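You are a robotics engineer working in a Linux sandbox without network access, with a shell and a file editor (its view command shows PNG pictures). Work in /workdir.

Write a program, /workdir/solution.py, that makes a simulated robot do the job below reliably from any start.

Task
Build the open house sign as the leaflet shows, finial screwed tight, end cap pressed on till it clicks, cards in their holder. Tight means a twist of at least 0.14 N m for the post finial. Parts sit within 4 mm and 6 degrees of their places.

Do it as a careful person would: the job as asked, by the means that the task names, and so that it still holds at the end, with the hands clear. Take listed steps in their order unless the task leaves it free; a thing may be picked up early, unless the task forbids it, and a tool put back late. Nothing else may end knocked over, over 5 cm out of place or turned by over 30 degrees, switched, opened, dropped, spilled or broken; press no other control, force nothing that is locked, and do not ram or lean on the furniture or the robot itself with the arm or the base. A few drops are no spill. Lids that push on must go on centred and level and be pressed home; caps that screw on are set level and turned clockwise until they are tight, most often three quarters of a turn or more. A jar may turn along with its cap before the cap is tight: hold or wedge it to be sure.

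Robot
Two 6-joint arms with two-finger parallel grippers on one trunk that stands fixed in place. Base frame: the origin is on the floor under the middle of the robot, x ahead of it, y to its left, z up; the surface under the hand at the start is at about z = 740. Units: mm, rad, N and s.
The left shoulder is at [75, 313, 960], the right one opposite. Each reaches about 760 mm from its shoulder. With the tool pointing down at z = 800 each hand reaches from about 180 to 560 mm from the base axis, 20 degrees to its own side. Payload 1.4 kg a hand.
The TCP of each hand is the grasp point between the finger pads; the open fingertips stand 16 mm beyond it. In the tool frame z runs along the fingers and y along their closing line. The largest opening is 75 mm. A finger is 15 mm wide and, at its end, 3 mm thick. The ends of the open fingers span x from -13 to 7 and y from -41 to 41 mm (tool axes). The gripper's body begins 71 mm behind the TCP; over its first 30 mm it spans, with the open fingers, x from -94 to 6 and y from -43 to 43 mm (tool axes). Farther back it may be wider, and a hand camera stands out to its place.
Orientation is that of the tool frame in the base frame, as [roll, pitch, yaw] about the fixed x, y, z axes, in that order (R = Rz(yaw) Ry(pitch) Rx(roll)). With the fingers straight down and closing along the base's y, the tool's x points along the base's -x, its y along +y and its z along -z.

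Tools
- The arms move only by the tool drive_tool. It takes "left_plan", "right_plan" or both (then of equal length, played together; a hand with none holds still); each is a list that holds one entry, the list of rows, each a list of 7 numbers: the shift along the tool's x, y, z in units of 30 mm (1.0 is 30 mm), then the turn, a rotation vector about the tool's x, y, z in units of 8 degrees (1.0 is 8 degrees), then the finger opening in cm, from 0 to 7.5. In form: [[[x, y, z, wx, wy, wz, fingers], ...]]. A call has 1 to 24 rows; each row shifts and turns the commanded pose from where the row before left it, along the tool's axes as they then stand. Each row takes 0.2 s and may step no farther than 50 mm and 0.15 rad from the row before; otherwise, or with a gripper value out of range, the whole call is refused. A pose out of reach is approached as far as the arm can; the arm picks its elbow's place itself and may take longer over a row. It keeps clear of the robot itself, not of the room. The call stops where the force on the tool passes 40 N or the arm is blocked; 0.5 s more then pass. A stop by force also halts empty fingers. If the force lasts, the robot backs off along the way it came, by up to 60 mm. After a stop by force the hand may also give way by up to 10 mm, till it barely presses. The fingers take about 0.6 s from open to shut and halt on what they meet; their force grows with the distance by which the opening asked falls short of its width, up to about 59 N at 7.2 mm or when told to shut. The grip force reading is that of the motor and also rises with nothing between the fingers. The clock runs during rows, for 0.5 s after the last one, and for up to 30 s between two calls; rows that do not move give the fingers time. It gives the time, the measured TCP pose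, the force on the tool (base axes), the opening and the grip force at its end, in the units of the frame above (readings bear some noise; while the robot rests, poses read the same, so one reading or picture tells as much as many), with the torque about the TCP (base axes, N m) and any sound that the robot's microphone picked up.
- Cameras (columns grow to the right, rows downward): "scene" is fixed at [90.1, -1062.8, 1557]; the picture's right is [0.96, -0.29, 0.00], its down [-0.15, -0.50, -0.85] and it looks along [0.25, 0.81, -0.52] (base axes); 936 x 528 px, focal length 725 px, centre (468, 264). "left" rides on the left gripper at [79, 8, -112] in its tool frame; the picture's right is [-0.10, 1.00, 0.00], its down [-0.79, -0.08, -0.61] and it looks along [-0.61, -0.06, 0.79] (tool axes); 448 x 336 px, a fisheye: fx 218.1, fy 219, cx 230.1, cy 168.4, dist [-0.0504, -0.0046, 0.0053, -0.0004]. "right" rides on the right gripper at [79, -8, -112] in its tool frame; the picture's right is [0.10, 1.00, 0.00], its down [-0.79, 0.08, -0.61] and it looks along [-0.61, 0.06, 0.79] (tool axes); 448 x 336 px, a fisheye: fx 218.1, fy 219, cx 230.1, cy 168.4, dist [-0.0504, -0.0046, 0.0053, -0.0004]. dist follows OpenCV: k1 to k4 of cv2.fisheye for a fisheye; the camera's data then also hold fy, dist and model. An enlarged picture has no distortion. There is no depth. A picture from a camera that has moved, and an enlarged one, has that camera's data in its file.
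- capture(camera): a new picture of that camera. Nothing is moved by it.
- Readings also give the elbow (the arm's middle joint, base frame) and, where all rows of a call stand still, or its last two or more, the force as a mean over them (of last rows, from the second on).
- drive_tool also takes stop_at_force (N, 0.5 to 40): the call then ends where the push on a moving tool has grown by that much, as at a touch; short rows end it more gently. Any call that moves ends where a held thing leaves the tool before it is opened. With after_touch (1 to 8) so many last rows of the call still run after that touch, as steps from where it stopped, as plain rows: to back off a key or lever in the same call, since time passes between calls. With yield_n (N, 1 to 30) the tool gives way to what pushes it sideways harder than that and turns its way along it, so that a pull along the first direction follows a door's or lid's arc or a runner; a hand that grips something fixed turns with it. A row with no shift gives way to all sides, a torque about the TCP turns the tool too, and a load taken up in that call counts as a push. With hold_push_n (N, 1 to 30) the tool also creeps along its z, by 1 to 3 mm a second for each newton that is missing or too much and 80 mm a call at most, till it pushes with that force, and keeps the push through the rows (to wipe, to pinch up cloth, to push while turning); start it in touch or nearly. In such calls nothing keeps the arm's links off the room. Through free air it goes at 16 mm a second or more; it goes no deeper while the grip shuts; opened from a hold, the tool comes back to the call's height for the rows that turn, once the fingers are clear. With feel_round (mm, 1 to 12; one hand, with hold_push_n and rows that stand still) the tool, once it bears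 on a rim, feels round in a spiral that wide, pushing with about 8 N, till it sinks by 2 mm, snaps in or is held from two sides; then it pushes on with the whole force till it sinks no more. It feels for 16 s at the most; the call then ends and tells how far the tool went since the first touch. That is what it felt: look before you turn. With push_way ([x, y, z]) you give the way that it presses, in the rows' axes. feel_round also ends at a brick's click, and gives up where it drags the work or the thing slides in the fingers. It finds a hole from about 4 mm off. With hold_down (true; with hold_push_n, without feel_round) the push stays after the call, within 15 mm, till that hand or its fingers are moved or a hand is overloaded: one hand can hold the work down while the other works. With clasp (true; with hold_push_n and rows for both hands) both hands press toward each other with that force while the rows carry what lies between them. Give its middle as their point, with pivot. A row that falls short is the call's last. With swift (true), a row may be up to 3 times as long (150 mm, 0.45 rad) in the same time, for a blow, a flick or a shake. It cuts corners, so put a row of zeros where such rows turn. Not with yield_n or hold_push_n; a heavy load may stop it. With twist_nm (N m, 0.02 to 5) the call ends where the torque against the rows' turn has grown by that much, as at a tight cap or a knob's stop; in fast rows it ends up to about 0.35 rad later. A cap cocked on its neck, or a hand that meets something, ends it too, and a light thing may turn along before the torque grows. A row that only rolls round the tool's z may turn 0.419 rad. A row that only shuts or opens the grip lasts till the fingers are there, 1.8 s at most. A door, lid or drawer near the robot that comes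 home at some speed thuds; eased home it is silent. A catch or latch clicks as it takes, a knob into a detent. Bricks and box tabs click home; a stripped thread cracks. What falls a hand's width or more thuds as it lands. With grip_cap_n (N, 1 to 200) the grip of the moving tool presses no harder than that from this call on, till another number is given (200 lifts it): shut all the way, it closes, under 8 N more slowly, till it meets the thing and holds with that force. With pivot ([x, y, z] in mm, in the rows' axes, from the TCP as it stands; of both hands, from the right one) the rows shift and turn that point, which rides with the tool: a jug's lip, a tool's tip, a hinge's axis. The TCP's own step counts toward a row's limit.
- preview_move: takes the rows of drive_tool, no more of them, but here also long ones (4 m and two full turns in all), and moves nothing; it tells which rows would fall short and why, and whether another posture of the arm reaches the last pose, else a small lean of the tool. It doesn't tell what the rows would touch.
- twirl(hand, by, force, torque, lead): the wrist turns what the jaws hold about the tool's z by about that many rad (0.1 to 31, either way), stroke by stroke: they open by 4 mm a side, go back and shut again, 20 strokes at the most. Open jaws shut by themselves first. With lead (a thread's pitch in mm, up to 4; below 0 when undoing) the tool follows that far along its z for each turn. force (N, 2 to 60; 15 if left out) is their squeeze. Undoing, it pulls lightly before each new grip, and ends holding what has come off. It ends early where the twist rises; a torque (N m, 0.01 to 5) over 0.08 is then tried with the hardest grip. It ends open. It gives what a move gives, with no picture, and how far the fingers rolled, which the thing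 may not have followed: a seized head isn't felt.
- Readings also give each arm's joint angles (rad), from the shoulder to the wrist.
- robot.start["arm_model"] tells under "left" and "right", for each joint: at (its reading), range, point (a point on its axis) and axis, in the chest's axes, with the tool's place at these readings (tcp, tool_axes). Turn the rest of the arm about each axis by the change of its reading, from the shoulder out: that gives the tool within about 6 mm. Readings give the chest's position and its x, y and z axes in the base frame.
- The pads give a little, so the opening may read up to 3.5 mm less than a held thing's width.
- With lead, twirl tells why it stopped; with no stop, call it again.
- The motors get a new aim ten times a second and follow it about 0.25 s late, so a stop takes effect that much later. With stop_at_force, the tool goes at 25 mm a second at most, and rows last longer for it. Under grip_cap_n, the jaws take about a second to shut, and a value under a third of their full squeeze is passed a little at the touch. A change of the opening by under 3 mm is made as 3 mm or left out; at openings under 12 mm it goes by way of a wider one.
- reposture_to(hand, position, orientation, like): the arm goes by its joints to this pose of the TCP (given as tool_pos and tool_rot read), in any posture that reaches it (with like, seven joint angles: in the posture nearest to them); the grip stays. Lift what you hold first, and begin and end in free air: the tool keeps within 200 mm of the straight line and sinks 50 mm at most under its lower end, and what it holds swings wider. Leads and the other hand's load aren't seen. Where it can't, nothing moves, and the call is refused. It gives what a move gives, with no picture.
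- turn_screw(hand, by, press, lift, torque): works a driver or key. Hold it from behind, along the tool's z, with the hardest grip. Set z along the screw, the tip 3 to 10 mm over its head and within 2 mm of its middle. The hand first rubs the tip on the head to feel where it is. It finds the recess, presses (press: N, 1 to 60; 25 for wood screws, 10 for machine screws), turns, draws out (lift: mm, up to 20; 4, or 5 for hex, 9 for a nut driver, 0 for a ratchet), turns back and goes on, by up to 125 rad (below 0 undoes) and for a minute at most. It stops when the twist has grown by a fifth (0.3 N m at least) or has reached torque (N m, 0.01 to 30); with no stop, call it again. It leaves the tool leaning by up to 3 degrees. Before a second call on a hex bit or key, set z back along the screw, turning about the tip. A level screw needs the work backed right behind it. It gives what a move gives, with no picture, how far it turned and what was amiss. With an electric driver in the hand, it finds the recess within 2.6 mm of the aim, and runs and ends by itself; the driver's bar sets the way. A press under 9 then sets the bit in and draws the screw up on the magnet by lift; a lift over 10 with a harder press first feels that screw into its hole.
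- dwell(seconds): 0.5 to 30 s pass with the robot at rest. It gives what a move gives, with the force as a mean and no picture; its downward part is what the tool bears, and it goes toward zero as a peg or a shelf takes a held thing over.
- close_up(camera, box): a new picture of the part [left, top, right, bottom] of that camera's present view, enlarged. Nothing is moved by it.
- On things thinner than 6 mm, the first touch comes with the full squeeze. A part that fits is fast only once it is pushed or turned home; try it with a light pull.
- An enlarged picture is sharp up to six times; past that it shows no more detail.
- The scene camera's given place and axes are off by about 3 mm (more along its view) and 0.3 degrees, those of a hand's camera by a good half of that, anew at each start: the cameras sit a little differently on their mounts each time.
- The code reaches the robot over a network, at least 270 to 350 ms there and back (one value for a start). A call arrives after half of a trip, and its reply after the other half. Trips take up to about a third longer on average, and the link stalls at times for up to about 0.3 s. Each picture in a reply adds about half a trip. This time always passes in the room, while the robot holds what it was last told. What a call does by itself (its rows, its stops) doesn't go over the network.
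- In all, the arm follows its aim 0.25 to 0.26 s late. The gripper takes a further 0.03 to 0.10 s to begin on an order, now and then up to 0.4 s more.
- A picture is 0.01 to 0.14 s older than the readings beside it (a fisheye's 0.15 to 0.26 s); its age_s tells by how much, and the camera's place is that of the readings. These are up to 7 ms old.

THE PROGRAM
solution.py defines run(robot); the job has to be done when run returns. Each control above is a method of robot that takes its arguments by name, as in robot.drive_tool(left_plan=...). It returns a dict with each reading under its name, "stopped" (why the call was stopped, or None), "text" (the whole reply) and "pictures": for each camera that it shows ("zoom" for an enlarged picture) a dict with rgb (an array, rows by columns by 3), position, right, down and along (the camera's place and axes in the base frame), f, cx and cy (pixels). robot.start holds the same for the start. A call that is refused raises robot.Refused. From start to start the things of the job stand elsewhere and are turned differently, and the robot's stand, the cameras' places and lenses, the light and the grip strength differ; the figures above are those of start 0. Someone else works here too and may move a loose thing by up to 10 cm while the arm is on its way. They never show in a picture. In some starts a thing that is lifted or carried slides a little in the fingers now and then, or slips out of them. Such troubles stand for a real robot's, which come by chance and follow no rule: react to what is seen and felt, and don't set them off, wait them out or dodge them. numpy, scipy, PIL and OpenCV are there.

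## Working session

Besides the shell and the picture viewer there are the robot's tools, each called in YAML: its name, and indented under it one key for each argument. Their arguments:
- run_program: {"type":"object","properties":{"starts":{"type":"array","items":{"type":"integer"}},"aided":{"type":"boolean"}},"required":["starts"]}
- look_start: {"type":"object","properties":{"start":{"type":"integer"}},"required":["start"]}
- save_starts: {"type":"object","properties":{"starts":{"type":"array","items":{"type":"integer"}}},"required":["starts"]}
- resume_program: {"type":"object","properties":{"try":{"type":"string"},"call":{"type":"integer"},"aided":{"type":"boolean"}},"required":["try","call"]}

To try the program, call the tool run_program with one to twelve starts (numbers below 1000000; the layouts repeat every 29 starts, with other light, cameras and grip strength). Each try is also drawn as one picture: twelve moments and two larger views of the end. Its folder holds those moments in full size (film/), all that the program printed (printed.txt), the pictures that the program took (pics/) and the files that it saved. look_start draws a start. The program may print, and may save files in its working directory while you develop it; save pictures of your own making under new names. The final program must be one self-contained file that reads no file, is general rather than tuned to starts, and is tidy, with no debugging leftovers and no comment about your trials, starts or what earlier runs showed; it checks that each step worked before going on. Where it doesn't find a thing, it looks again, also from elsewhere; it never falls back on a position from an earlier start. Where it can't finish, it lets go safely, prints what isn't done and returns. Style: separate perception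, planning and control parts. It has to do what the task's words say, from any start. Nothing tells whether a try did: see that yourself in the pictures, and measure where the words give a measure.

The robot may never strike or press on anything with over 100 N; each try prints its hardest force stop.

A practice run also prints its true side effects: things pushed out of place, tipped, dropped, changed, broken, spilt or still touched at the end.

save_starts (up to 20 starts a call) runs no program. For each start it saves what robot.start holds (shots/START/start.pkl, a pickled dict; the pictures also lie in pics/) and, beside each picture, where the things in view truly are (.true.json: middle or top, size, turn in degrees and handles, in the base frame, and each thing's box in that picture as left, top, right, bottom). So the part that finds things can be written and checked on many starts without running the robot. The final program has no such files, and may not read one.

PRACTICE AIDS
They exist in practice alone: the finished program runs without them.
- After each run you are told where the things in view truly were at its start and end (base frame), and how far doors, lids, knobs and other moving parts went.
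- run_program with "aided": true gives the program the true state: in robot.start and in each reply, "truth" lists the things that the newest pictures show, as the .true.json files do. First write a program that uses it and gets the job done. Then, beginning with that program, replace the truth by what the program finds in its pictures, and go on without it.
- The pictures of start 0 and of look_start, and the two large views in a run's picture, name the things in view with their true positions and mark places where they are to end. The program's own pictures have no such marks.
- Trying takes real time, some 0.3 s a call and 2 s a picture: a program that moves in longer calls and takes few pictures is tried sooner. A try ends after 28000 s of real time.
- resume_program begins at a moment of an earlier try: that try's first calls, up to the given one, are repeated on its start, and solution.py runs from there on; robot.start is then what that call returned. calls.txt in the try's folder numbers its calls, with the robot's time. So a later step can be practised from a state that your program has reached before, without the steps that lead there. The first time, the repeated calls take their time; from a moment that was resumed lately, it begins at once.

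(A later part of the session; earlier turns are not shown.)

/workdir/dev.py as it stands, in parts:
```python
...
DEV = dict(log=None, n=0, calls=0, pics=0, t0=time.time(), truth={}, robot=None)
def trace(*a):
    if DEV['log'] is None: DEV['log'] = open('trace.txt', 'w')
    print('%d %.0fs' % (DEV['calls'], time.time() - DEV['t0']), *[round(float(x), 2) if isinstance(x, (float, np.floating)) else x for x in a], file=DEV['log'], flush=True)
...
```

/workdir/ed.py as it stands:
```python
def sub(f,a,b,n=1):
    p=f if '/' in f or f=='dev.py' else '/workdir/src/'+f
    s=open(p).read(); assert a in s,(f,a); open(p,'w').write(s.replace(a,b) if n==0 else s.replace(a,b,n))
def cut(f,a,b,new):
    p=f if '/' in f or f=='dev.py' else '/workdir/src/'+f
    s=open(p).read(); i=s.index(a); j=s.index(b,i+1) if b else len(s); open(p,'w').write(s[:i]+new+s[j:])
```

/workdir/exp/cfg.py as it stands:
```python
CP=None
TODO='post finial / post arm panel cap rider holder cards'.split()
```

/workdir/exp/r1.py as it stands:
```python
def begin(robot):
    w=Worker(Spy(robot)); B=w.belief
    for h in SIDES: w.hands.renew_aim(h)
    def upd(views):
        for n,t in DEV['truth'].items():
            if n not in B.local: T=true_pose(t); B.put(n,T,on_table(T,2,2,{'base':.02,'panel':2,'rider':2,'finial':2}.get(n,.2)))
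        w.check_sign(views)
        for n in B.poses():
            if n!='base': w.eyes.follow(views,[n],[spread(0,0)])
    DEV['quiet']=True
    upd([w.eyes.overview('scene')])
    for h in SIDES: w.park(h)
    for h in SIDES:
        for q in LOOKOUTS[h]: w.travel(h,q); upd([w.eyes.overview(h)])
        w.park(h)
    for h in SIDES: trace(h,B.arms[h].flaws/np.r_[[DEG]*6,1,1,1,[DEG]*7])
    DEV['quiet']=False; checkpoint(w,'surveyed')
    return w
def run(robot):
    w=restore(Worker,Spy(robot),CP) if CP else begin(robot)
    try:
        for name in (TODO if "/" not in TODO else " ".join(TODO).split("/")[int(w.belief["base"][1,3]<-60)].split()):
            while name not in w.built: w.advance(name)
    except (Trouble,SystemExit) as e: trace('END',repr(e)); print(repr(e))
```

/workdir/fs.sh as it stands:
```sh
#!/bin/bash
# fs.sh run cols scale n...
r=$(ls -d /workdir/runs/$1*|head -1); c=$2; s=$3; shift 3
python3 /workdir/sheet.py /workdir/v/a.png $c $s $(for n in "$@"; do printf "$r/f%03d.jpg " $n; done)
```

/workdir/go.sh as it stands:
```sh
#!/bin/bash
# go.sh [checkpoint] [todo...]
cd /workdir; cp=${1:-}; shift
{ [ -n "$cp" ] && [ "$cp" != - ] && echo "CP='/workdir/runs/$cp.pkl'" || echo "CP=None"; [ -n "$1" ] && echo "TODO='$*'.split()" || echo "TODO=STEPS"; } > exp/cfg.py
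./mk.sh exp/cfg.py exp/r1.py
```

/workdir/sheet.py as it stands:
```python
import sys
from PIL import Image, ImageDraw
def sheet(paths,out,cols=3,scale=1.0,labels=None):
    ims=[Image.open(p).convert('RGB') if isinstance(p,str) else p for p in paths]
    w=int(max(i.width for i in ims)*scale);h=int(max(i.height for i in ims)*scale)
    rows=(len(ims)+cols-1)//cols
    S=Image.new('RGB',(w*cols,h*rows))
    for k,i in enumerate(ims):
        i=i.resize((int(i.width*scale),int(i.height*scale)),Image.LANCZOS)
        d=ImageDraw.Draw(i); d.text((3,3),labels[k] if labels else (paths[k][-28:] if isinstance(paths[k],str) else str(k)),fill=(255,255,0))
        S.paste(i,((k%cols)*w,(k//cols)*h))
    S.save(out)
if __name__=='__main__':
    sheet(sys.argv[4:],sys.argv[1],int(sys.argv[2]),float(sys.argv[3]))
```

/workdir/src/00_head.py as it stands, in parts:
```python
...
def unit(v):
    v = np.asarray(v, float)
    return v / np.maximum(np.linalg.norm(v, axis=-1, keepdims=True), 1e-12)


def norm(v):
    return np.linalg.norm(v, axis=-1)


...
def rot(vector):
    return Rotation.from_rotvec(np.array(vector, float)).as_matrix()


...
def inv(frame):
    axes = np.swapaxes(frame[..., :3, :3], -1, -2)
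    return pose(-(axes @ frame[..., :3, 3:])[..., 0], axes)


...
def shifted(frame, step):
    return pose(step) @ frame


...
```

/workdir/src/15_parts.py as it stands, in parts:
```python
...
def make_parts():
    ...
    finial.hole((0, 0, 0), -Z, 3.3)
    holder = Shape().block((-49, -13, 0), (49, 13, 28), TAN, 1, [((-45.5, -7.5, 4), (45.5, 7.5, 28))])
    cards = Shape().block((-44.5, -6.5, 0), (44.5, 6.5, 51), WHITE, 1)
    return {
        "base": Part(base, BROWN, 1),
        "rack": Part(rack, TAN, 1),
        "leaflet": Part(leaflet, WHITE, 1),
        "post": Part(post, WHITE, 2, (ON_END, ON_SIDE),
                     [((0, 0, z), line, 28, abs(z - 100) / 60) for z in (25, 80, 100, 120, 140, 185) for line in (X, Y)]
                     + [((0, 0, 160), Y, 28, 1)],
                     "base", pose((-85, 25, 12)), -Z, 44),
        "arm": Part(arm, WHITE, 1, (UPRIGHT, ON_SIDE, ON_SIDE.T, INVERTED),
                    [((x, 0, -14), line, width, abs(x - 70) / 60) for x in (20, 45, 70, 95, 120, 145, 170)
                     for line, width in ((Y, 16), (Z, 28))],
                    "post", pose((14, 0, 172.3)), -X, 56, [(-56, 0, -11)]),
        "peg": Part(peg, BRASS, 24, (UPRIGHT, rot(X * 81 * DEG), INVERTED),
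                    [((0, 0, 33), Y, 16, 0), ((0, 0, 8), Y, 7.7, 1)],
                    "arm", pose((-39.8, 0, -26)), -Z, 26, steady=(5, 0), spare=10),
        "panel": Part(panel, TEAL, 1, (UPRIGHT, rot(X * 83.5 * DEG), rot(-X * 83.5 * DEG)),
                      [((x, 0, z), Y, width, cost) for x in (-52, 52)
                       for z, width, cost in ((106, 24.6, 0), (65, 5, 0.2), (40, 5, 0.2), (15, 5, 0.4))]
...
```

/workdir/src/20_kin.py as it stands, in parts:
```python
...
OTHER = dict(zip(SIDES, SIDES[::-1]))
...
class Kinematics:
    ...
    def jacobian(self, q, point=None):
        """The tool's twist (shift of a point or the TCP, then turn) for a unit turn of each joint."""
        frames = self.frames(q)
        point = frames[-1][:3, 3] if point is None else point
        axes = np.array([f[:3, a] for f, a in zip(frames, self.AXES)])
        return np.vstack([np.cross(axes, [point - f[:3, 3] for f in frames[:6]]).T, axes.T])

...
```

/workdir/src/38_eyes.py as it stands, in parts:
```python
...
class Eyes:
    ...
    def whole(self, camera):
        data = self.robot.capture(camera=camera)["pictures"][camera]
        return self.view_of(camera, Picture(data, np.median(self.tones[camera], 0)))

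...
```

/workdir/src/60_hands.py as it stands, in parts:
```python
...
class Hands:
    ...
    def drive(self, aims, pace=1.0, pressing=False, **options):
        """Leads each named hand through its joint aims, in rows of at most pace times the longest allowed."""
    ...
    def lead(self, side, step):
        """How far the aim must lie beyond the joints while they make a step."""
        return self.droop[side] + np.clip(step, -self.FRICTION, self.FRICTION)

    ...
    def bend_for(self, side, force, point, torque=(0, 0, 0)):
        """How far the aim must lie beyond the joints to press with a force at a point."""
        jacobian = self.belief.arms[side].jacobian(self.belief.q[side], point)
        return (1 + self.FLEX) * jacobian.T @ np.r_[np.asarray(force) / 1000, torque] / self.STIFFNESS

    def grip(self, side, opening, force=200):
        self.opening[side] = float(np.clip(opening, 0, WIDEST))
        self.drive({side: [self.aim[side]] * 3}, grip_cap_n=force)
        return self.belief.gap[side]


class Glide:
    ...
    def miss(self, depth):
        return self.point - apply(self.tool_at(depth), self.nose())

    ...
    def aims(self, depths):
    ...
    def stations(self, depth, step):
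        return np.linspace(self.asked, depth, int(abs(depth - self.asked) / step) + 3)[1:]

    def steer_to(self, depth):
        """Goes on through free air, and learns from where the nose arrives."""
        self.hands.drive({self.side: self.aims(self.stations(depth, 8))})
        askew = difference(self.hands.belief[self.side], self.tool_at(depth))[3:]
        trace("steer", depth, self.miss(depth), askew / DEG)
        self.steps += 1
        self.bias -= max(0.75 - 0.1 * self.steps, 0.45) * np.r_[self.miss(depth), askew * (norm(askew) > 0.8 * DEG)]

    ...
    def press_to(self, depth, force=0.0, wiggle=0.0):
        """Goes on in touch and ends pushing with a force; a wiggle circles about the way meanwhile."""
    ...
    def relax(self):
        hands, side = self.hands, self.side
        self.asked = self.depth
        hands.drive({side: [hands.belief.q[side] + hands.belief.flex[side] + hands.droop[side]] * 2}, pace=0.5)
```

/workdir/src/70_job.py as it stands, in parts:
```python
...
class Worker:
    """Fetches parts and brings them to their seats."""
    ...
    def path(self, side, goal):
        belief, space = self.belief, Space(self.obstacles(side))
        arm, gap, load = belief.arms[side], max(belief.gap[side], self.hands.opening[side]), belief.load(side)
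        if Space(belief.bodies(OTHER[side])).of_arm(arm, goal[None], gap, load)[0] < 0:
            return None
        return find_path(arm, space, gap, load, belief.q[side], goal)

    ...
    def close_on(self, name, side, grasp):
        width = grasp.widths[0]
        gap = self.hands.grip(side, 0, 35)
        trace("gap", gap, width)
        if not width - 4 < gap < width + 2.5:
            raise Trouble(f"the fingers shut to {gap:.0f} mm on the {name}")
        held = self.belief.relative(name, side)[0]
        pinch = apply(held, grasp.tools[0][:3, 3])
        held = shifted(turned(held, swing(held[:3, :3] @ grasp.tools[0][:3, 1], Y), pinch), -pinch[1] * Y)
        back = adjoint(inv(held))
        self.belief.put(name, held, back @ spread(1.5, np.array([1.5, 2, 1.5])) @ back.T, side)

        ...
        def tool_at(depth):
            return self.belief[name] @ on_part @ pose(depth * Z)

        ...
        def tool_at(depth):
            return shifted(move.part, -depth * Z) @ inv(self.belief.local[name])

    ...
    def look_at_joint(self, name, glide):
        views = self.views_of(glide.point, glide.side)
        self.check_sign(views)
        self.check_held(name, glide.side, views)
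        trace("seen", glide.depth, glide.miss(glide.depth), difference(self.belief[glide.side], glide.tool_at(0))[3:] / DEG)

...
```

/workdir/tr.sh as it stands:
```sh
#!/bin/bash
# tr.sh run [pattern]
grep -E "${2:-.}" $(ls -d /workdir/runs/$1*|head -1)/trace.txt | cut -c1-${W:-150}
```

```bash
cd /workdir && ./tr.sh 024_start0 'steer|press|seen' | tail -n +5; ./tr.sh 024_start1 'steer|press|seen|MOVE|panel' | sed -n '/MOVE post place/,$p'
```

```text
40 61s seen -16.08 [ -2.88 -13.72   0.  ] [-4.39  0.07  0.07]
41 63s steer -8.0 [ 1.25 -3.96  2.68] [-0.85 -0.34 -0.02]
42 64s steer -5.0 [-1.28 -0.04 -0.52] [-0.14  0.1  -0.12]
46 68s seen -4.08 [-1.48  1.2   0.  ] [-0.2   0.16  0.12]
47 70s steer -3.5 [2.41 0.29 0.93] [ 0.09 -0.25 -0.06]
48 71s steer -2.0 [-2.18  1.33 -0.97] [ 0.24  0.4  -0.06]
49 72s steer -2.0 [-1.74  1.1  -1.33] [ 0.23  0.39 -0.07]
50 74s steer -2.0 [ 0.54 -0.11  0.75] [ 0.12  0.   -0.14]
51 76s press 4.0 1 0 -> 0.62 [-2.42 -4.52  0.  ] [-0.82  0.43 -0.44] [2.1, 0.9, 6.7]
52 82s press 4.0 2 1.5 -> -0.48 [-0.51 -8.31  0.  ] [-1.3   0.43 -0.37] [2.3, 0.0, 4.7]
56 86s seen 1.03 [-2.62  0.94  0.  ] [ 1.29  0.84 -0.17]
58 89s steer -12.0 [-0.42  5.63 -6.35] [1.35 0.58 0.19]
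62 92s seen -6.66 [-3.44  2.39  0.  ] [0.77 1.05 0.14]
63 94s steer -8.0 [-2.77  2.16 -2.55] [0.63 0.59 0.19]
64 95s steer -5.0 [-0.38  2.68 -1.17] [0.58 0.29 0.23]
68 99s seen -4.21 [ 0.8   2.49 -0.  ] [0.62 0.05 0.25]
69 101s steer -3.5 [ 1.83  2.28 -1.51] [ 0.59 -0.08  0.25]
70 102s steer -2.0 [ 1.03  0.53 -0.86] [ 0.57 -0.21  0.01]
71 103s steer -2.0 [ 1.3   0.48 -1.32] [ 0.54 -0.33  0.01]
72 104s steer -2.0 [ 1.69  0.39 -0.41] [ 0.51 -0.45  0.  ]
73 105s steer -2.0 [ 1.83 -0.14  0.49] [ 0.48 -0.57 -0.06]
74 107s press 4.0 1 0 -> 1.49 [-1.93  0.64  0.  ] [ 0.5  -0.11  0.07] [3.0, 0.4, 3.6]
75 113s press 4.0 2 1.5 -> 1.82 [ 1.31 -2.25 -0.  ] [ 0.24 -0.62 -0.14] [-1.5, 0.5, 2.3]
79 117s seen 2.94 [ 0.81  4.31 -0.  ] [ 1.94 -0.57 -0.14]
80 121s press 19.0 1 0.0 -> 0.53 [  0.56 -26.79   0.  ] [-4.17 -1.36 -1.95] [2.6, 1.2, 8.8]
81 124s press 8.53 3 0 -> 2.26 [  0.8  -15.35   0.  ] [-2.2  -0.93 -1.03] [-5.2, 0.1, 1.5]
85 128s seen -0.23 [ 0.04 13.34 -0.  ] [ 6.31 -0.91 -0.74]
86 134s press 7.77 3 1 -> 1.32 [  0.43 -12.97   0.  ] [-2.32 -0.52 -0.77] [-5.5, -2.0, 2.3]
89 137s seen 0.38 [ 0.96 13.29 -0.  ] [ 5.86 -0.81 -0.86]
90 143s press 8.38 5 1.5 -> 0.9 [  2.44 -14.64  -0.  ] [-2.53 -1.26 -1.35] [1.7, -0.3, 6.5]
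94 147s seen 0.01 [ 0.06 13.09 -0.  ] [ 5.8  -0.75 -0.89]
95 153s press 8.01 10 1 -> -0.03 [  1.77 -11.28   0.  ] [-1.67 -1.49 -1.31] [1.9, -0.4, 11.6]
99 157s seen 0.04 [ 0.2  13.16 -0.  ] [ 5.75 -0.95 -0.56]
33 40s MOVE post place left 0.01
40 61s seen -10.95 [ 1.07  5.72 -0.  ] [ 0.53 -0.15  0.58]
41 64s steer -8.0 [-0.73  4.04 -2.91] [0.66 0.28 0.35]
42 65s steer -5.0 [ 0.87  1.61 -0.98] [0.56 0.14 0.22]
46 69s seen -5.58 [ 1.16  0.82 -0.  ] [0.24 0.08 0.18]
47 71s steer -3.5 [ 0.41 -1.56  0.83] [ 0.32  0.04 -0.04]
48 73s steer -2.0 [-0.93  0.54 -1.64] [0.52 0.37 0.06]
49 74s steer -2.0 [-1.13 -0.75 -1.03] [ 0.46  0.28 -0.06]
50 76s steer -2.0 [ 0.34 -1.76  0.71] [ 0.31  0.04 -0.07]
51 77s steer -2.0 [ 0.92 -0.18 -0.09] [0.37 0.13 0.09]
52 80s press 4.0 1 0 -> 4.64 [ 0.86 -0.86  0.  ] [ 0.28  0.   -0.03] [1.7, -1.4, 1.0]
53 83s press 19.0 1 0.0 -> 18.31 [ 1.38 -0.05 -0.  ] [ 0.24 -0.13 -0.01] [0.6, 0.0, 0.8]
54 87s press 34.0 1 0.0 -> 31.26 [ 0.86 -2.    0.  ] [-0.23 -0.17 -0.16] [0.2, 0.2, 2.5]
55 91s press 44.0 1 0.0 -> 38.7 [ 0.66 -4.04  0.  ] [-0.62 -0.14 -0.35] [-3.3, 3.9, 3.3]
56 92s press 44.0 3 0 -> 38.18 [ 1.15 -5.48  0.  ] [-0.85 -0.23 -0.5 ] [-4.5, 5.1, 5.0]
59 96s seen 38.45 [ 0.16  0.13 -0.  ] [ 0.46  0.11 -0.25]
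60 102s press 44.0 3 1 -> 43.38 [-0.1  -1.34  0.  ] [-0.07  0.14 -0.31] [-4.9, 5.1, 3.2]
63 105s seen 43.9 [-0.31 -0.03 -0.  ] [ 0.3   0.3  -0.25]
71 114s MOVE arm take right 1.97
75 119s steer -30.0 [-0.86 -0.29 -0.31] [-0.15  0.24  0.14]
76 120s steer -16 [-0.56 -0.49  0.69] [-0.23  0.16  0.05]
77 120s steer -6 [-0.59  0.54 -0.41] [-0.27  0.27  0.09]
80 123s steer 0 [ 0.72 -0.24 -0.14] [-0.32  0.23 -0.05]
85 130s MOVE arm place right 0.51
91 144s seen -13.39 [-1.02  0.   -1.75] [-0.26 -0.9  -0.12]
92 146s steer -8.0 [ 2.41 -1.56  0.85] [-0.32 -0.84 -0.15]
93 148s steer -5.0 [ 0.15 -1.24 -0.78] [-0.24  0.12 -0.09]
97 152s seen -7.29 [ 0.88 -0.   -0.81] [-0.26 -0.16 -0.37]
98 154s steer -3.5 [0.41 0.09 0.11] [-0.26  0.01  0.07]
99 156s steer -2.0 [-1.21  1.01 -0.59] [-0.24  0.41  0.12]
100 157s steer -2.0 [-0.98  1.04 -0.1 ] [-0.25  0.38  0.13]
101 159s steer -2.0 [0.94 0.05 0.62] [-0.28  0.13  0.02]
102 161s steer -2.0 [ 0.83 -0.16  0.16] [-0.39  0.16  0.04]
103 163s press 4.0 1 0 -> 1.51 [-0.52 -0.   -1.29] [-0.26  0.69  0.03] [-0.5, -4.8, -0.8]
104 170s press 4.0 2 1.5 -> 2.26 [ 0.99 -0.   -2.74] [-0.92  0.04 -0.1 ] [2.2, -2.7, -2.0]
108 174s seen 1.44 [0.19 0.   0.22] [ 1.02 -0.49 -0.44]
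110 178s steer -12.0 [-1.19  2.52  1.73] [ 0.37  0.79 -0.06]
114 182s seen -6.92 [-1.51 -0.    1.07] [-0.49  0.84  0.13]
115 184s steer -8.0 [-0.61 -0.81 -3.88] [-0.52  0.66 -0.12]
116 185s steer -5.0 [-0.63 -1.28 -1.68] [-0.21  0.18 -0.05]
120 189s seen -7.83 [ 1.57  0.   -1.03] [-0.15 -0.19 -0.13]
121 191s steer -3.5 [-0.82 -0.28 -0.99] [-0.06 -0.02 -0.03]
122 192s steer -2.0 [-0.09 -0.08 -0.68] [-0.1  -0.07 -0.05]
123 193s steer -2.0 [ 0.02 -0.06 -0.46] [-0.1  -0.1  -0.05]
124 195s press 4.0 1 0 -> 1.96 [-2.01 -0.01 -1.99] [-0.44  0.2   0.36] [-0.2, -4.7, -1.7]
125 202s press 4.0 2 1.5 -> 4.58 [1.61 0.01 0.63] [-0.21 -0.32  0.01] [4.2, -1.6, 1.2]
126 206s press 19.0 1 0.0 -> 17.36 [1.13 0.01 0.92] [-0.1  -0.4   0.07] [5.4, -3.4, 0.7]
127 209s press 34.0 1 0.0 -> 32.63 [-0.38 -0.    0.46] [-0.28 -0.36  0.18] [3.9, -3.2, 1.2]
128 213s press 49.0 1 0.0 -> 46.72 [ 0.06 -0.   -0.33] [-0.42 -0.24  0.14] [4.5, -4.4, 0.7]
129 216s press 56.0 1 0.0 -> 54.8 [-0.29 -0.    0.11] [-0.47 -0.33  0.3 ] [3.4, -5.1, 1.5]
130 218s press 56.0 3 0 -> 55.37 [ 0.74  0.   -0.99] [-0.82 -0.29  0.16] [-6.8, -1.0, -3.3]
133 221s seen 55.39 [ 0.86  0.   -0.44] [-0.11 -0.2  -0.32]
140 231s MOVE panel take left 8.58
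144 238s fit#38 panel exp 200 found 0.69 moved 0.9mm 0.3deg
145 239s steer -30.0 [-0.47  1.94 -1.72] [ 0.05  0.04 -0.09]
146 240s steer -16 [-0.43  0.09 -0.22] [-0.29  0.2  -0.28]
147 240s steer -6 [-1.67 -0.28 -1.22] [-0.55  0.4  -0.45]
149 242s fit#40 panel exp 195 found 0.69 moved 0.3mm 0.0deg
150 243s steer 0 [-0.64 -0.87 -0.55] [-0.4   0.37 -0.38]
154 249s fit#42 panel exp 189 found 0.68 moved 1.1mm 0.8deg
154 249s checkpoint panel take
154 250s MOVE panel hand over left 8.51
160 270s fit#43 panel exp 331 found 0.49 moved 0.2mm 0.2deg
161 272s steer -30.0 [-1.02 -0.11 -2.91] [-0.31  0.8  -0.31]
162 274s steer -16 [-0.82  0.07 -0.16] [0.08 0.31 0.01]
163 276s steer -6 [0.14 0.3  0.66] [0.24 0.1  0.31]
166 279s fit#44 panel exp 308 found 0.47 moved 0.1mm 0.1deg
167 281s steer 0 [-0.1  -0.07  0.93] [ 0.3  -0.17  0.36]
174 291s fit#46 panel exp 363 found 0.46 moved 0.3mm 0.2deg
174 291s checkpoint panel hand over
174 291s MOVE panel place right 1.5
176 303s checkpoint panel lined up
180 306s fit#48 panel exp 425 found 0.61 moved 0.6mm 0.1deg
180 306s seen -11.33 [-2.07 -0.01  0.1 ] [0.67 0.51 0.06]
181 308s steer -8.0 [-0.47  1.27 -0.23] [0.42 0.08 0.22]
182 309s steer -5.0 [-0.16 -0.03 -0.33] [0.42 0.11 0.24]
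186 313s fit#50 panel exp 435 found 0.62 moved 0.3mm 0.1deg
186 313s seen -6.76 [-0.3   0.03 -1.02] [0.37 0.49 0.03]
187 314s steer -3.5 [ 0.51 -0.16 -0.42] [0.26 0.04 0.07]
188 315s steer -2.0 [ 0.19 -0.17 -0.09] [ 0.24 -0.07  0.1 ]
189 317s press 4.0 1 0 -> 3.59 [ 0.39 -0.04  1.58] [ 0.47 -0.27  0.12] [-1.9, -0.3, -3.1]
190 321s press 29.0 0.0 0.0 -> 30.15 [-0.89  0.03 -1.15] [ 0.47 -0.13  0.13] [0.8, -1.2, -1.5]
191 323s press 54.0 0.0 0.0 -> 55.03 [-0.84  0.03 -1.24] [ 0.42 -0.14  0.11] [6.4, -1.0, -0.1]
192 327s press 79.0 0.0 0.0 -> 80.71 [-1.34  0.07 -3.04] [0.57 0.04 0.23] [4.3, -1.4, -0.9]
193 330s press 92.0 0.0 0.0 -> 93.28 [-1.15  0.09 -3.77] [0.43 0.08 0.36] [2.5, -1.1, -0.6]
198 335s fit#52 panel exp 367 found 0.59 moved 0.4mm 0.2deg
198 335s seen 93.72 [-0.45  0.03 -0.82] [-0.15 -0.3   0.13]
199 337s steer 96.0 [-0.63 -0.11 -1.57] [ 0.15 -0.25 -0.15]
200 338s steer 99.0 [ 0.74 -0.02 -0.29] [ 0.17 -0.54  0.01]
205 343s fit#54 panel exp 341 found 0.59 moved 0.2mm 0.2deg
205 343s seen 98.29 [ 0.38  0.05 -1.63] [ 0.4  -0.76  0.11]
206 345s steer 100.5 [ 2.64 -0.27  1.51] [ 0.43 -0.81 -0.02]
207 346s steer 102.0 [1.62 0.99 1.43] [ 0.32 -0.58  0.02]
208 348s steer 102.0 [0.3  1.   0.14] [ 0.33 -0.3  -0.02]
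209 350s press 108.0 1 0 -> 107.13 [ 0.82 -0.02  0.49] [ 0.04 -0.34 -0.06] [0.2, -0.6, 0.3]
210 353s press 123.0 1 0.0 -> 106.72 [-2.3   0.06 -1.89] [-3.44  0.18 -0.2 ] [2.0, -7.3, 2.6]
211 356s press 114.72 3 0 -> 106.33 [-1.74 -0.    0.16] [-2.61  0.16 -0.52] [-0.4, -4.2, 0.3]
216 362s fit#56 panel exp 337 found 0.54 moved 3.0mm 2.9deg
216 362s seen 107.68 [-2.37  0.02 -2.24] [ 1.76  0.03 -1.26]
217 369s press 115.68 3 1 -> 108.72 [-1.71 -0.   -0.6 ] [-2.01  0.28 -0.44] [3.9, -4.4, 2.7]
222 376s fit#58 panel exp 320 found 0.54 moved 2.4mm 2.2deg
222 376s seen 108.08 [-2.34  0.02 -1.96] [ 0.37  0.33 -0.81]
223 384s press 116.08 5 1.5 -> 108.02 [-1.33 -0.01  0.3 ] [-2.23  0.11 -0.52] [-4.2, -7.4, -3.1]
228 389s fit#60 panel exp 328 found 0.53 moved 2.1mm 2.0deg
228 389s seen 107.38 [-2.72 -0.02 -1.64] [ 0.66  0.43 -1.47]
229 398s press 115.38 10 1 -> 108.49 [1.09 0.01 0.9 ] [-1.93 -0.54 -0.75] [-4.5, -9.1, -2.1]
234 403s fit#62 panel exp 330 found 0.50 moved 1.3mm 1.3deg
234 404s seen 107.26 [-3.59 -0.12 -0.32] [ 0.66 -0.   -2.3 ]
235 407s END Trouble("the panel doesn't go home")
```

```bash
cd /workdir && ./fs.sh 024_start1 1 0.85 44 54 56
```

```text
(no output)
```

View /workdir/v/a.png

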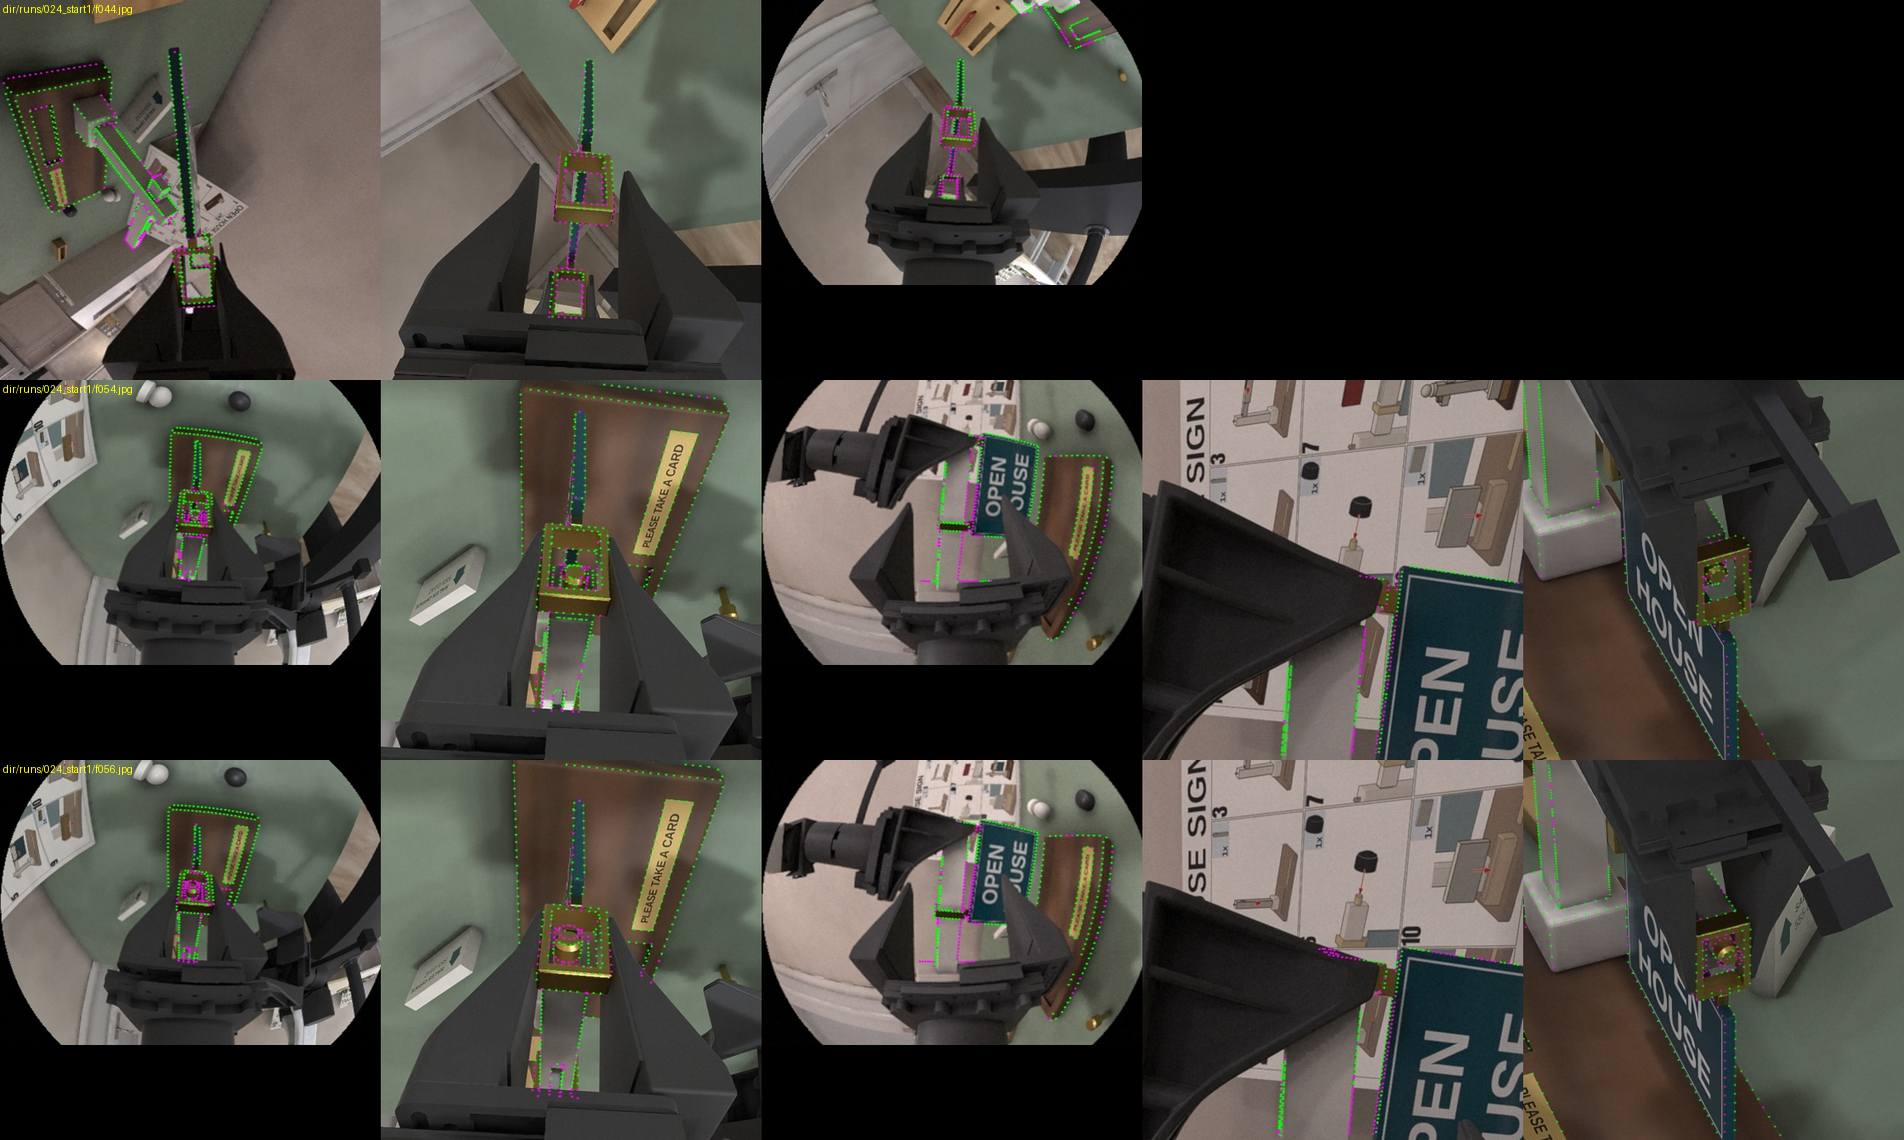

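```bash
cd /workdir && python3 - <<'EOF'
import sys; sys.path.insert(0,'/workdir')
from ed import *
sub('15_parts.py','abs(z - 100) / 60) for z in (25, 80,','abs(z - 90) / 20) for z in (25, 80,')
sub('15_parts.py','((0, 0, 160), Y, 28, 1)','((0, 0, 160), Y, 28, 3.5)')
sub('15_parts.py','abs(x - 70) / 60','abs(x - 55) / 30')
sub('70_job.py','self.hands.grip(side, 0, 35)','self.hands.grip(side, 0, 25 if name == "cards" else 200)')
EOF
cat > exp/r4.py <<'EOF'
def search(g,mouth,r0,r1,f0,f1,d0,d1,drag,rate=.9,tap=0):
    H=g.hands; side=g.side; way,point=g.way,g.point; t=np.linspace(0,1,21)
    q=g.aims(list(mouth+d0+(d1-d0)*t)+[mouth+d1]*2)
    J=H.belief.arms[side].jacobian(H.belief.q[side],point); Ji=np.linalg.inv(J)[:,:3]
    base=H.lead(side,Ji@way*10); u0=unit(np.cross(way,(1,2,3)))
    for k in range(23):
        f=f1 if k>20 else (f0+(f1-f0)*t[k])*(1+tap*(-1)**k)
        q[k]+=H.bend_for(side,f*way,point)
        if k<=20:
            u=rot(way*k*rate)@u0; v=np.cross(way,u)
            q[k]+=Ji@u*(r0+(r1-r0)*t[k])+H.lead(side,Ji@v*5)-base+H.bend_for(side,drag*v,point)
    H.drive({side:q},pressing=True)
def enter(self,name,glide,mouth):
    target='post' if self.belief['base'][0,3]<490 and self.belief['base'][1,3]>-150 else 'arm'
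    if name!=target: return Worker_enter(self,name,glide,mouth)
    R=np.random.default_rng(); tool_at=glide.tool_at; e=np.zeros(3); glide.tool_at=lambda d:shifted(tool_at(d),e)
    S=[None,(2.5,.3,.5,1.5,0,2,.3),(.3,2.5,1.5,1.5,1,2,.6),(2.5,.3,1.5,2,1,2,.8),(2.5,.3,1,1.2,1,2,.2,.7,1)]
    for k in range(25):
        self.look_at_joint(name,glide)
        e[:]=unit(np.cross(glide.way,R.normal(size=3)))*R.uniform(.5,2.5)
        glide.steer_to(-6); glide.steer_to(-4); glide.steer_to(-2); off=glide.miss(glide.depth)+e
        if k%5: search(glide,0,*S[k%5])
        else: glide.press_to(1,1.5)
        d1=glide.depth; d2=glide.press_to(d1+4,1)
        self.eyes.whole(OTHER[glide.side]); T=DEV['truth']
        d=901.5-T['post']['centre'][2] if name=='post' else T['arm']['centre'][1]-(T['base']['centre'][1]+85)+140
        trace('TRIAL',name,k%5,off,norm(off),d1,d2,'true',d)
        glide.relax(); self.hands.drive({glide.side:glide.aims(glide.stations(-10,3))})
    raise SystemExit
Worker_enter=Worker.enter; Worker.enter=enter
EOF
./go.sh - post arm; ./mk.sh exp/cfg.py exp/r1.py exp/r4.py
```

```text
(no output)
```

run_program:
  starts: [0,1,2,4]
  aided: true

```text
start 0: the program ran to its end; ended at 51 s after 22 calls; force stops 0; side effects: none; picture: runs/025_start0/film.png
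truly, at the start (base frame, mm): sign post middle [294.0, 145.0, 754.0], turned -76.0 degrees; sign arm middle [341.0, -114.0, 754.0], turned -79.0 degrees; brass locking peg middle [603.0, -143.0, 760.0], turned 43.0 degrees; hanging sign panel middle [500.0, 253.0, 806.0], turned -104.0 degrees; rider strip middle [466.0, 288.0, 764.0], turned -104.0 degrees; card holder middle [449.0, -250.0, 754.0], turned 50.0 degrees; sales card pack middle [659.0, 284.0, 765.0], turned 125.0 degrees; arm end cap middle [270.0, -227.0, 749.0], turned -50.0 degrees; post finial middle [242.0, -68.0, 755.0], turned -176.0 degrees; sign base middle [470.0, -25.0, 768.0], turned -90.0 degrees; sign parts rack middle [460.0, 263.0, 749.0], turned -104.0 degrees
truly, at the end (base frame, mm): sign post middle [307.0, 244.0, 754.0], turned -72.0 degrees; sign arm middle [341.0, -114.0, 754.0], turned -79.0 degrees; brass locking peg middle [603.0, -143.0, 760.0], turned 43.0 degrees; hanging sign panel middle [500.0, 253.0, 806.0], turned -104.0 degrees; rider strip middle [466.0, 288.0, 764.0], turned -104.0 degrees; card holder middle [449.0, -250.0, 754.0], turned 50.0 degrees; sales card pack middle [659.0, 284.0, 765.0], turned 125.0 degrees; arm end cap middle [270.0, -227.0, 749.0], turned -50.0 degrees; post finial middle [242.0, -68.0, 755.0], turned -176.0 degrees; sign parts rack middle [460.0, 263.0, 749.0], turned -104.0 degrees; sign base middle [470.0, -25.0, 768.0], turned -90.0 degrees
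Trouble("the post isn't where it was")

start 1: the program ran to its end; ended at 589 s after 418 calls; force stops 0; side effects: sign arm is still touched; picture: runs/025_start1/film.png
truly, at the start (base frame, mm): sign post middle [395.0, 77.0, 754.0], turned -85.0 degrees; sign arm middle [326.0, -295.0, 754.0], turned -92.0 degrees; brass locking peg middle [332.0, -122.0, 760.0], turned 149.0 degrees; hanging sign panel middle [607.0, 99.0, 806.0], turned -83.0 degrees; rider strip middle [562.0, 120.0, 764.0], turned -83.0 degrees; card holder middle [390.0, -526.0, 754.0], turned 82.0 degrees; sales card pack middle [607.0, -115.0, 765.0], turned 46.0 degrees; arm end cap middle [449.0, -359.0, 749.0], turned 95.0 degrees; post finial middle [558.0, -358.0, 755.0], turned 155.0 degrees; sign base middle [470.0, -175.0, 768.0], turned -90.0 degrees; sign parts rack middle [565.0, 94.0, 749.0], turned -83.0 degrees
truly, at the end (base frame, mm): sign post middle [495.0, -90.0, 857.0], turned 90.0 degrees; sign arm middle [493.0, -240.0, 913.0], turned -158.0 degrees; brass locking peg middle [332.0, -122.0, 760.0], turned 149.0 degrees; hanging sign panel middle [607.0, 99.0, 806.0], turned -83.0 degrees; rider strip middle [562.0, 120.0, 764.0], turned -83.0 degrees; card holder middle [390.0, -526.0, 754.0], turned 82.0 degrees; sales card pack middle [607.0, -115.0, 765.0], turned 46.0 degrees; arm end cap middle [449.0, -359.0, 749.0], turned 95.0 degrees; post finial middle [558.0, -358.0, 755.0], turned 155.0 degrees; sign base middle [470.0, -175.0, 768.0], turned -90.0 degrees; sign parts rack middle [565.0, 94.0, 749.0], turned -83.0 degrees; sign leaflet middle [766.0, -449.0, 873.0], turned -90.0 degrees
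truly, parts that move: back door lever turns from 0 (shut) to 40 (open) degrees: -0 at the start, -0 to -0 on the way, -0 at the end
SystemExit()

start 2: the program ran to its end; ended at 480 s after 337 calls; force stops 0; side effects: sign post is still touched; picture: runs/025_start2/film.png
truly, at the start (base frame, mm): sign post middle [326.0, 30.0, 754.0], turned -89.0 degrees; sign arm middle [377.0, -297.0, 754.0], turned -92.0 degrees; brass locking peg middle [591.0, -171.0, 760.0], turned -18.0 degrees; hanging sign panel middle [498.0, 202.0, 806.0], turned -58.0 degrees; rider strip middle [448.0, 202.0, 764.0], turned -58.0 degrees; card holder middle [530.0, -337.0, 754.0], turned 94.0 degrees; sales card pack middle [286.0, -137.0, 765.0], turned -83.0 degrees; arm end cap middle [442.0, -439.0, 749.0], turned 175.0 degrees; post finial middle [295.0, -342.0, 755.0], turned -139.0 degrees; sign base middle [470.0, -125.0, 768.0], turned -90.0 degrees; sign parts rack middle [462.0, 180.0, 749.0], turned -58.0 degrees
truly, at the end (base frame, mm): sign post middle [498.0, -42.0, 910.0], turned -90.0 degrees; sign arm middle [377.0, -297.0, 754.0], turned -92.0 degrees; brass locking peg middle [591.0, -171.0, 760.0], turned -18.0 degrees; hanging sign panel middle [498.0, 202.0, 806.0], turned -58.0 degrees; rider strip middle [448.0, 202.0, 764.0], turned -58.0 degrees; card holder middle [530.0, -337.0, 754.0], turned 94.0 degrees; sales card pack middle [286.0, -137.0, 765.0], turned -83.0 degrees; arm end cap middle [442.0, -439.0, 749.0], turned 175.0 degrees; post finial middle [295.0, -342.0, 755.0], turned -139.0 degrees; sign base middle [470.0, -125.0, 768.0], turned -90.0 degrees; sign parts rack middle [462.0, 180.0, 749.0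], turned -58.0 degrees; sign leaflet middle [724.0, -353.0, 873.0], turned -90.0 degrees
truly, parts that move: back door lever turns from 0 (shut) to 40 (open) degrees: -0 at the start, -0 to -0 on the way, -0 at the end
SystemExit()

start 4: the program ran to its end; ended at 524 s after 361 calls; force stops 0; side effects: sign post is still touched; picture: runs/025_start4/film.png
truly, at the start (base frame, mm): sign post middle [293.0, 71.0, 754.0], turned -59.0 degrees; sign arm middle [339.0, -243.0, 754.0], turned -96.0 degrees; brass locking peg middle [634.0, -91.0, 760.0], turned -130.0 degrees; hanging sign panel middle [542.0, 219.0, 806.0], turned -82.0 degrees; rider strip middle [497.0, 238.0, 764.0], turned -82.0 degrees; card holder middle [269.0, -182.0, 754.0], turned -110.0 degrees; sales card pack middle [640.0, 17.0, 765.0], turned 137.0 degrees; arm end cap middle [401.0, -251.0, 749.0], turned 6.0 degrees; post finial middle [248.0, -82.0, 755.0], turned 154.0 degrees; sign base middle [470.0, -75.0, 768.0], turned -90.0 degrees; sign parts rack middle [501.0, 213.0, 749.0], turned -82.0 degrees
truly, at the end (base frame, mm): sign post middle [497.0, 11.0, 911.0], turned -90.0 degrees; sign arm middle [339.0, -243.0, 754.0], turned -96.0 degrees; brass locking peg middle [634.0, -91.0, 760.0], turned -130.0 degrees; hanging sign panel middle [542.0, 219.0, 806.0], turned -82.0 degrees; rider strip middle [497.0, 238.0, 764.0], turned -82.0 degrees; card holder middle [269.0, -182.0, 754.0], turned -110.0 degrees; sales card pack middle [640.0, 17.0, 765.0], turned 137.0 degrees; arm end cap middle [401.0, -251.0, 749.0], turned 6.0 degrees; post finial middle [248.0, -82.0, 755.0], turned 154.0 degrees; sign base middle [470.0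, -75.0, 768.0], turned -90.0 degrees; sign parts rack middle [501.0, 213.0, 749.0], turned -82.0 degrees; sign leaflet middle [722.0, -349.0, 873.0], turned -96.0 degrees
SystemExit()
```

```bash
cd /workdir; for s in 0 1 2 4; do tail -n1 runs/025_start$s/trace.txt; ./tr.sh 025_start$s TRIAL | sed 's/\[.*\]//' | awk '{a[$5]=a[$5] sprintf(" %.1f:%s(%.0f,%.0f,%.0f)",$6,$10>3?"IN":"no",$7,$8,$10); n=$4} END{for(k=0;k<5;k++) print n,k,a[k]}'; done
```

```text
22 31s END Trouble("the post isn't where it was")
 0 
 1 
 2 
 3 
 4 
418 866s END SystemExit()
arm 0  1.7:no(1,4,2) 1.5:no(2,4,1) 1.6:no(2,5,1) 1.0:no(2,6,3) 0.8:no(3,6,3)
arm 1  3.7:no(4,5,2) 2.5:no(4,4,2) 1.7:no(3,5,2) 3.2:no(3,6,3) 2.3:no(5,6,2)
arm 2  1.9:no(3,6,2) 4.6:no(3,4,2) 3.2:no(4,6,3) 1.3:no(5,6,2) 1.4:no(4,6,3)
arm 3  3.2:IN(7,13,10) 0.4:no(5,6,3) 0.8:no(3,5,3) 1.2:no(4,6,3) 2.0:no(5,6,3)
arm 4  2.0:no(3,3,1) 2.9:no(5,6,3) 2.4:no(4,6,3) 0.8:no(3,5,1) 0.8:no(3,6,3)
337 560s END SystemExit()
post 0  1.6:no(0,2,0) 0.2:IN(2,4,4) 2.1:IN(2,6,6) 1.9:no(1,2,2) 2.2:IN(2,6,6)
post 1  2.4:no(1,1,0) 1.3:IN(5,9,8) 1.7:no(1,0,-0) 1.4:IN(6,10,10) 0.8:no(1,0,-0)
post 2  2.6:IN(6,10,10) 3.0:IN(6,10,10) 0.7:IN(5,11,10) 3.2:no(0,-0,-0) 2.5:no(1,1,0)
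post 3  2.3:no(0,-0,-0) 3.1:no(0,1,0) 2.4:IN(3,6,4) 2.0:IN(6,11,12) 2.4:IN(6,12,10)
post 4  2.1:no(2,1,0) 2.2:IN(4,10,10) 1.8:IN(2,5,4) 1.2:IN(2,5,4) 2.1:no(-1,1,-0)
361 578s END SystemExit()
post 0  1.5:IN(4,8,8) 1.3:no(1,3,2) 2.8:no(0,2,2) 1.2:IN(4,10,10) 1.8:IN(1,5,4)
post 1  1.9:no(-0,-0,-0) 1.8:no(1,1,0) 1.3:IN(1,3,4) 2.5:no(0,0,0) 1.6:IN(3,7,6)
post 2  1.1:no(-1,-1,0) 1.4:no(1,1,0) 0.9:IN(6,13,12) 3.0:no(-0,-1,-0) 1.8:no(1,3,2)
post 3  0.5:no(-0,-1,-0) 0.7:IN(5,10,8) 1.0:no(0,0,0) 1.8:IN(7,16,16) 3.1:IN(4,9,8)
post 4  1.9:IN(2,5,6) 1.2:IN(3,7,6) 0.7:IN(5,9,8) 2.6:no(1,1,2) 0.5:IN(4,8,8)
```

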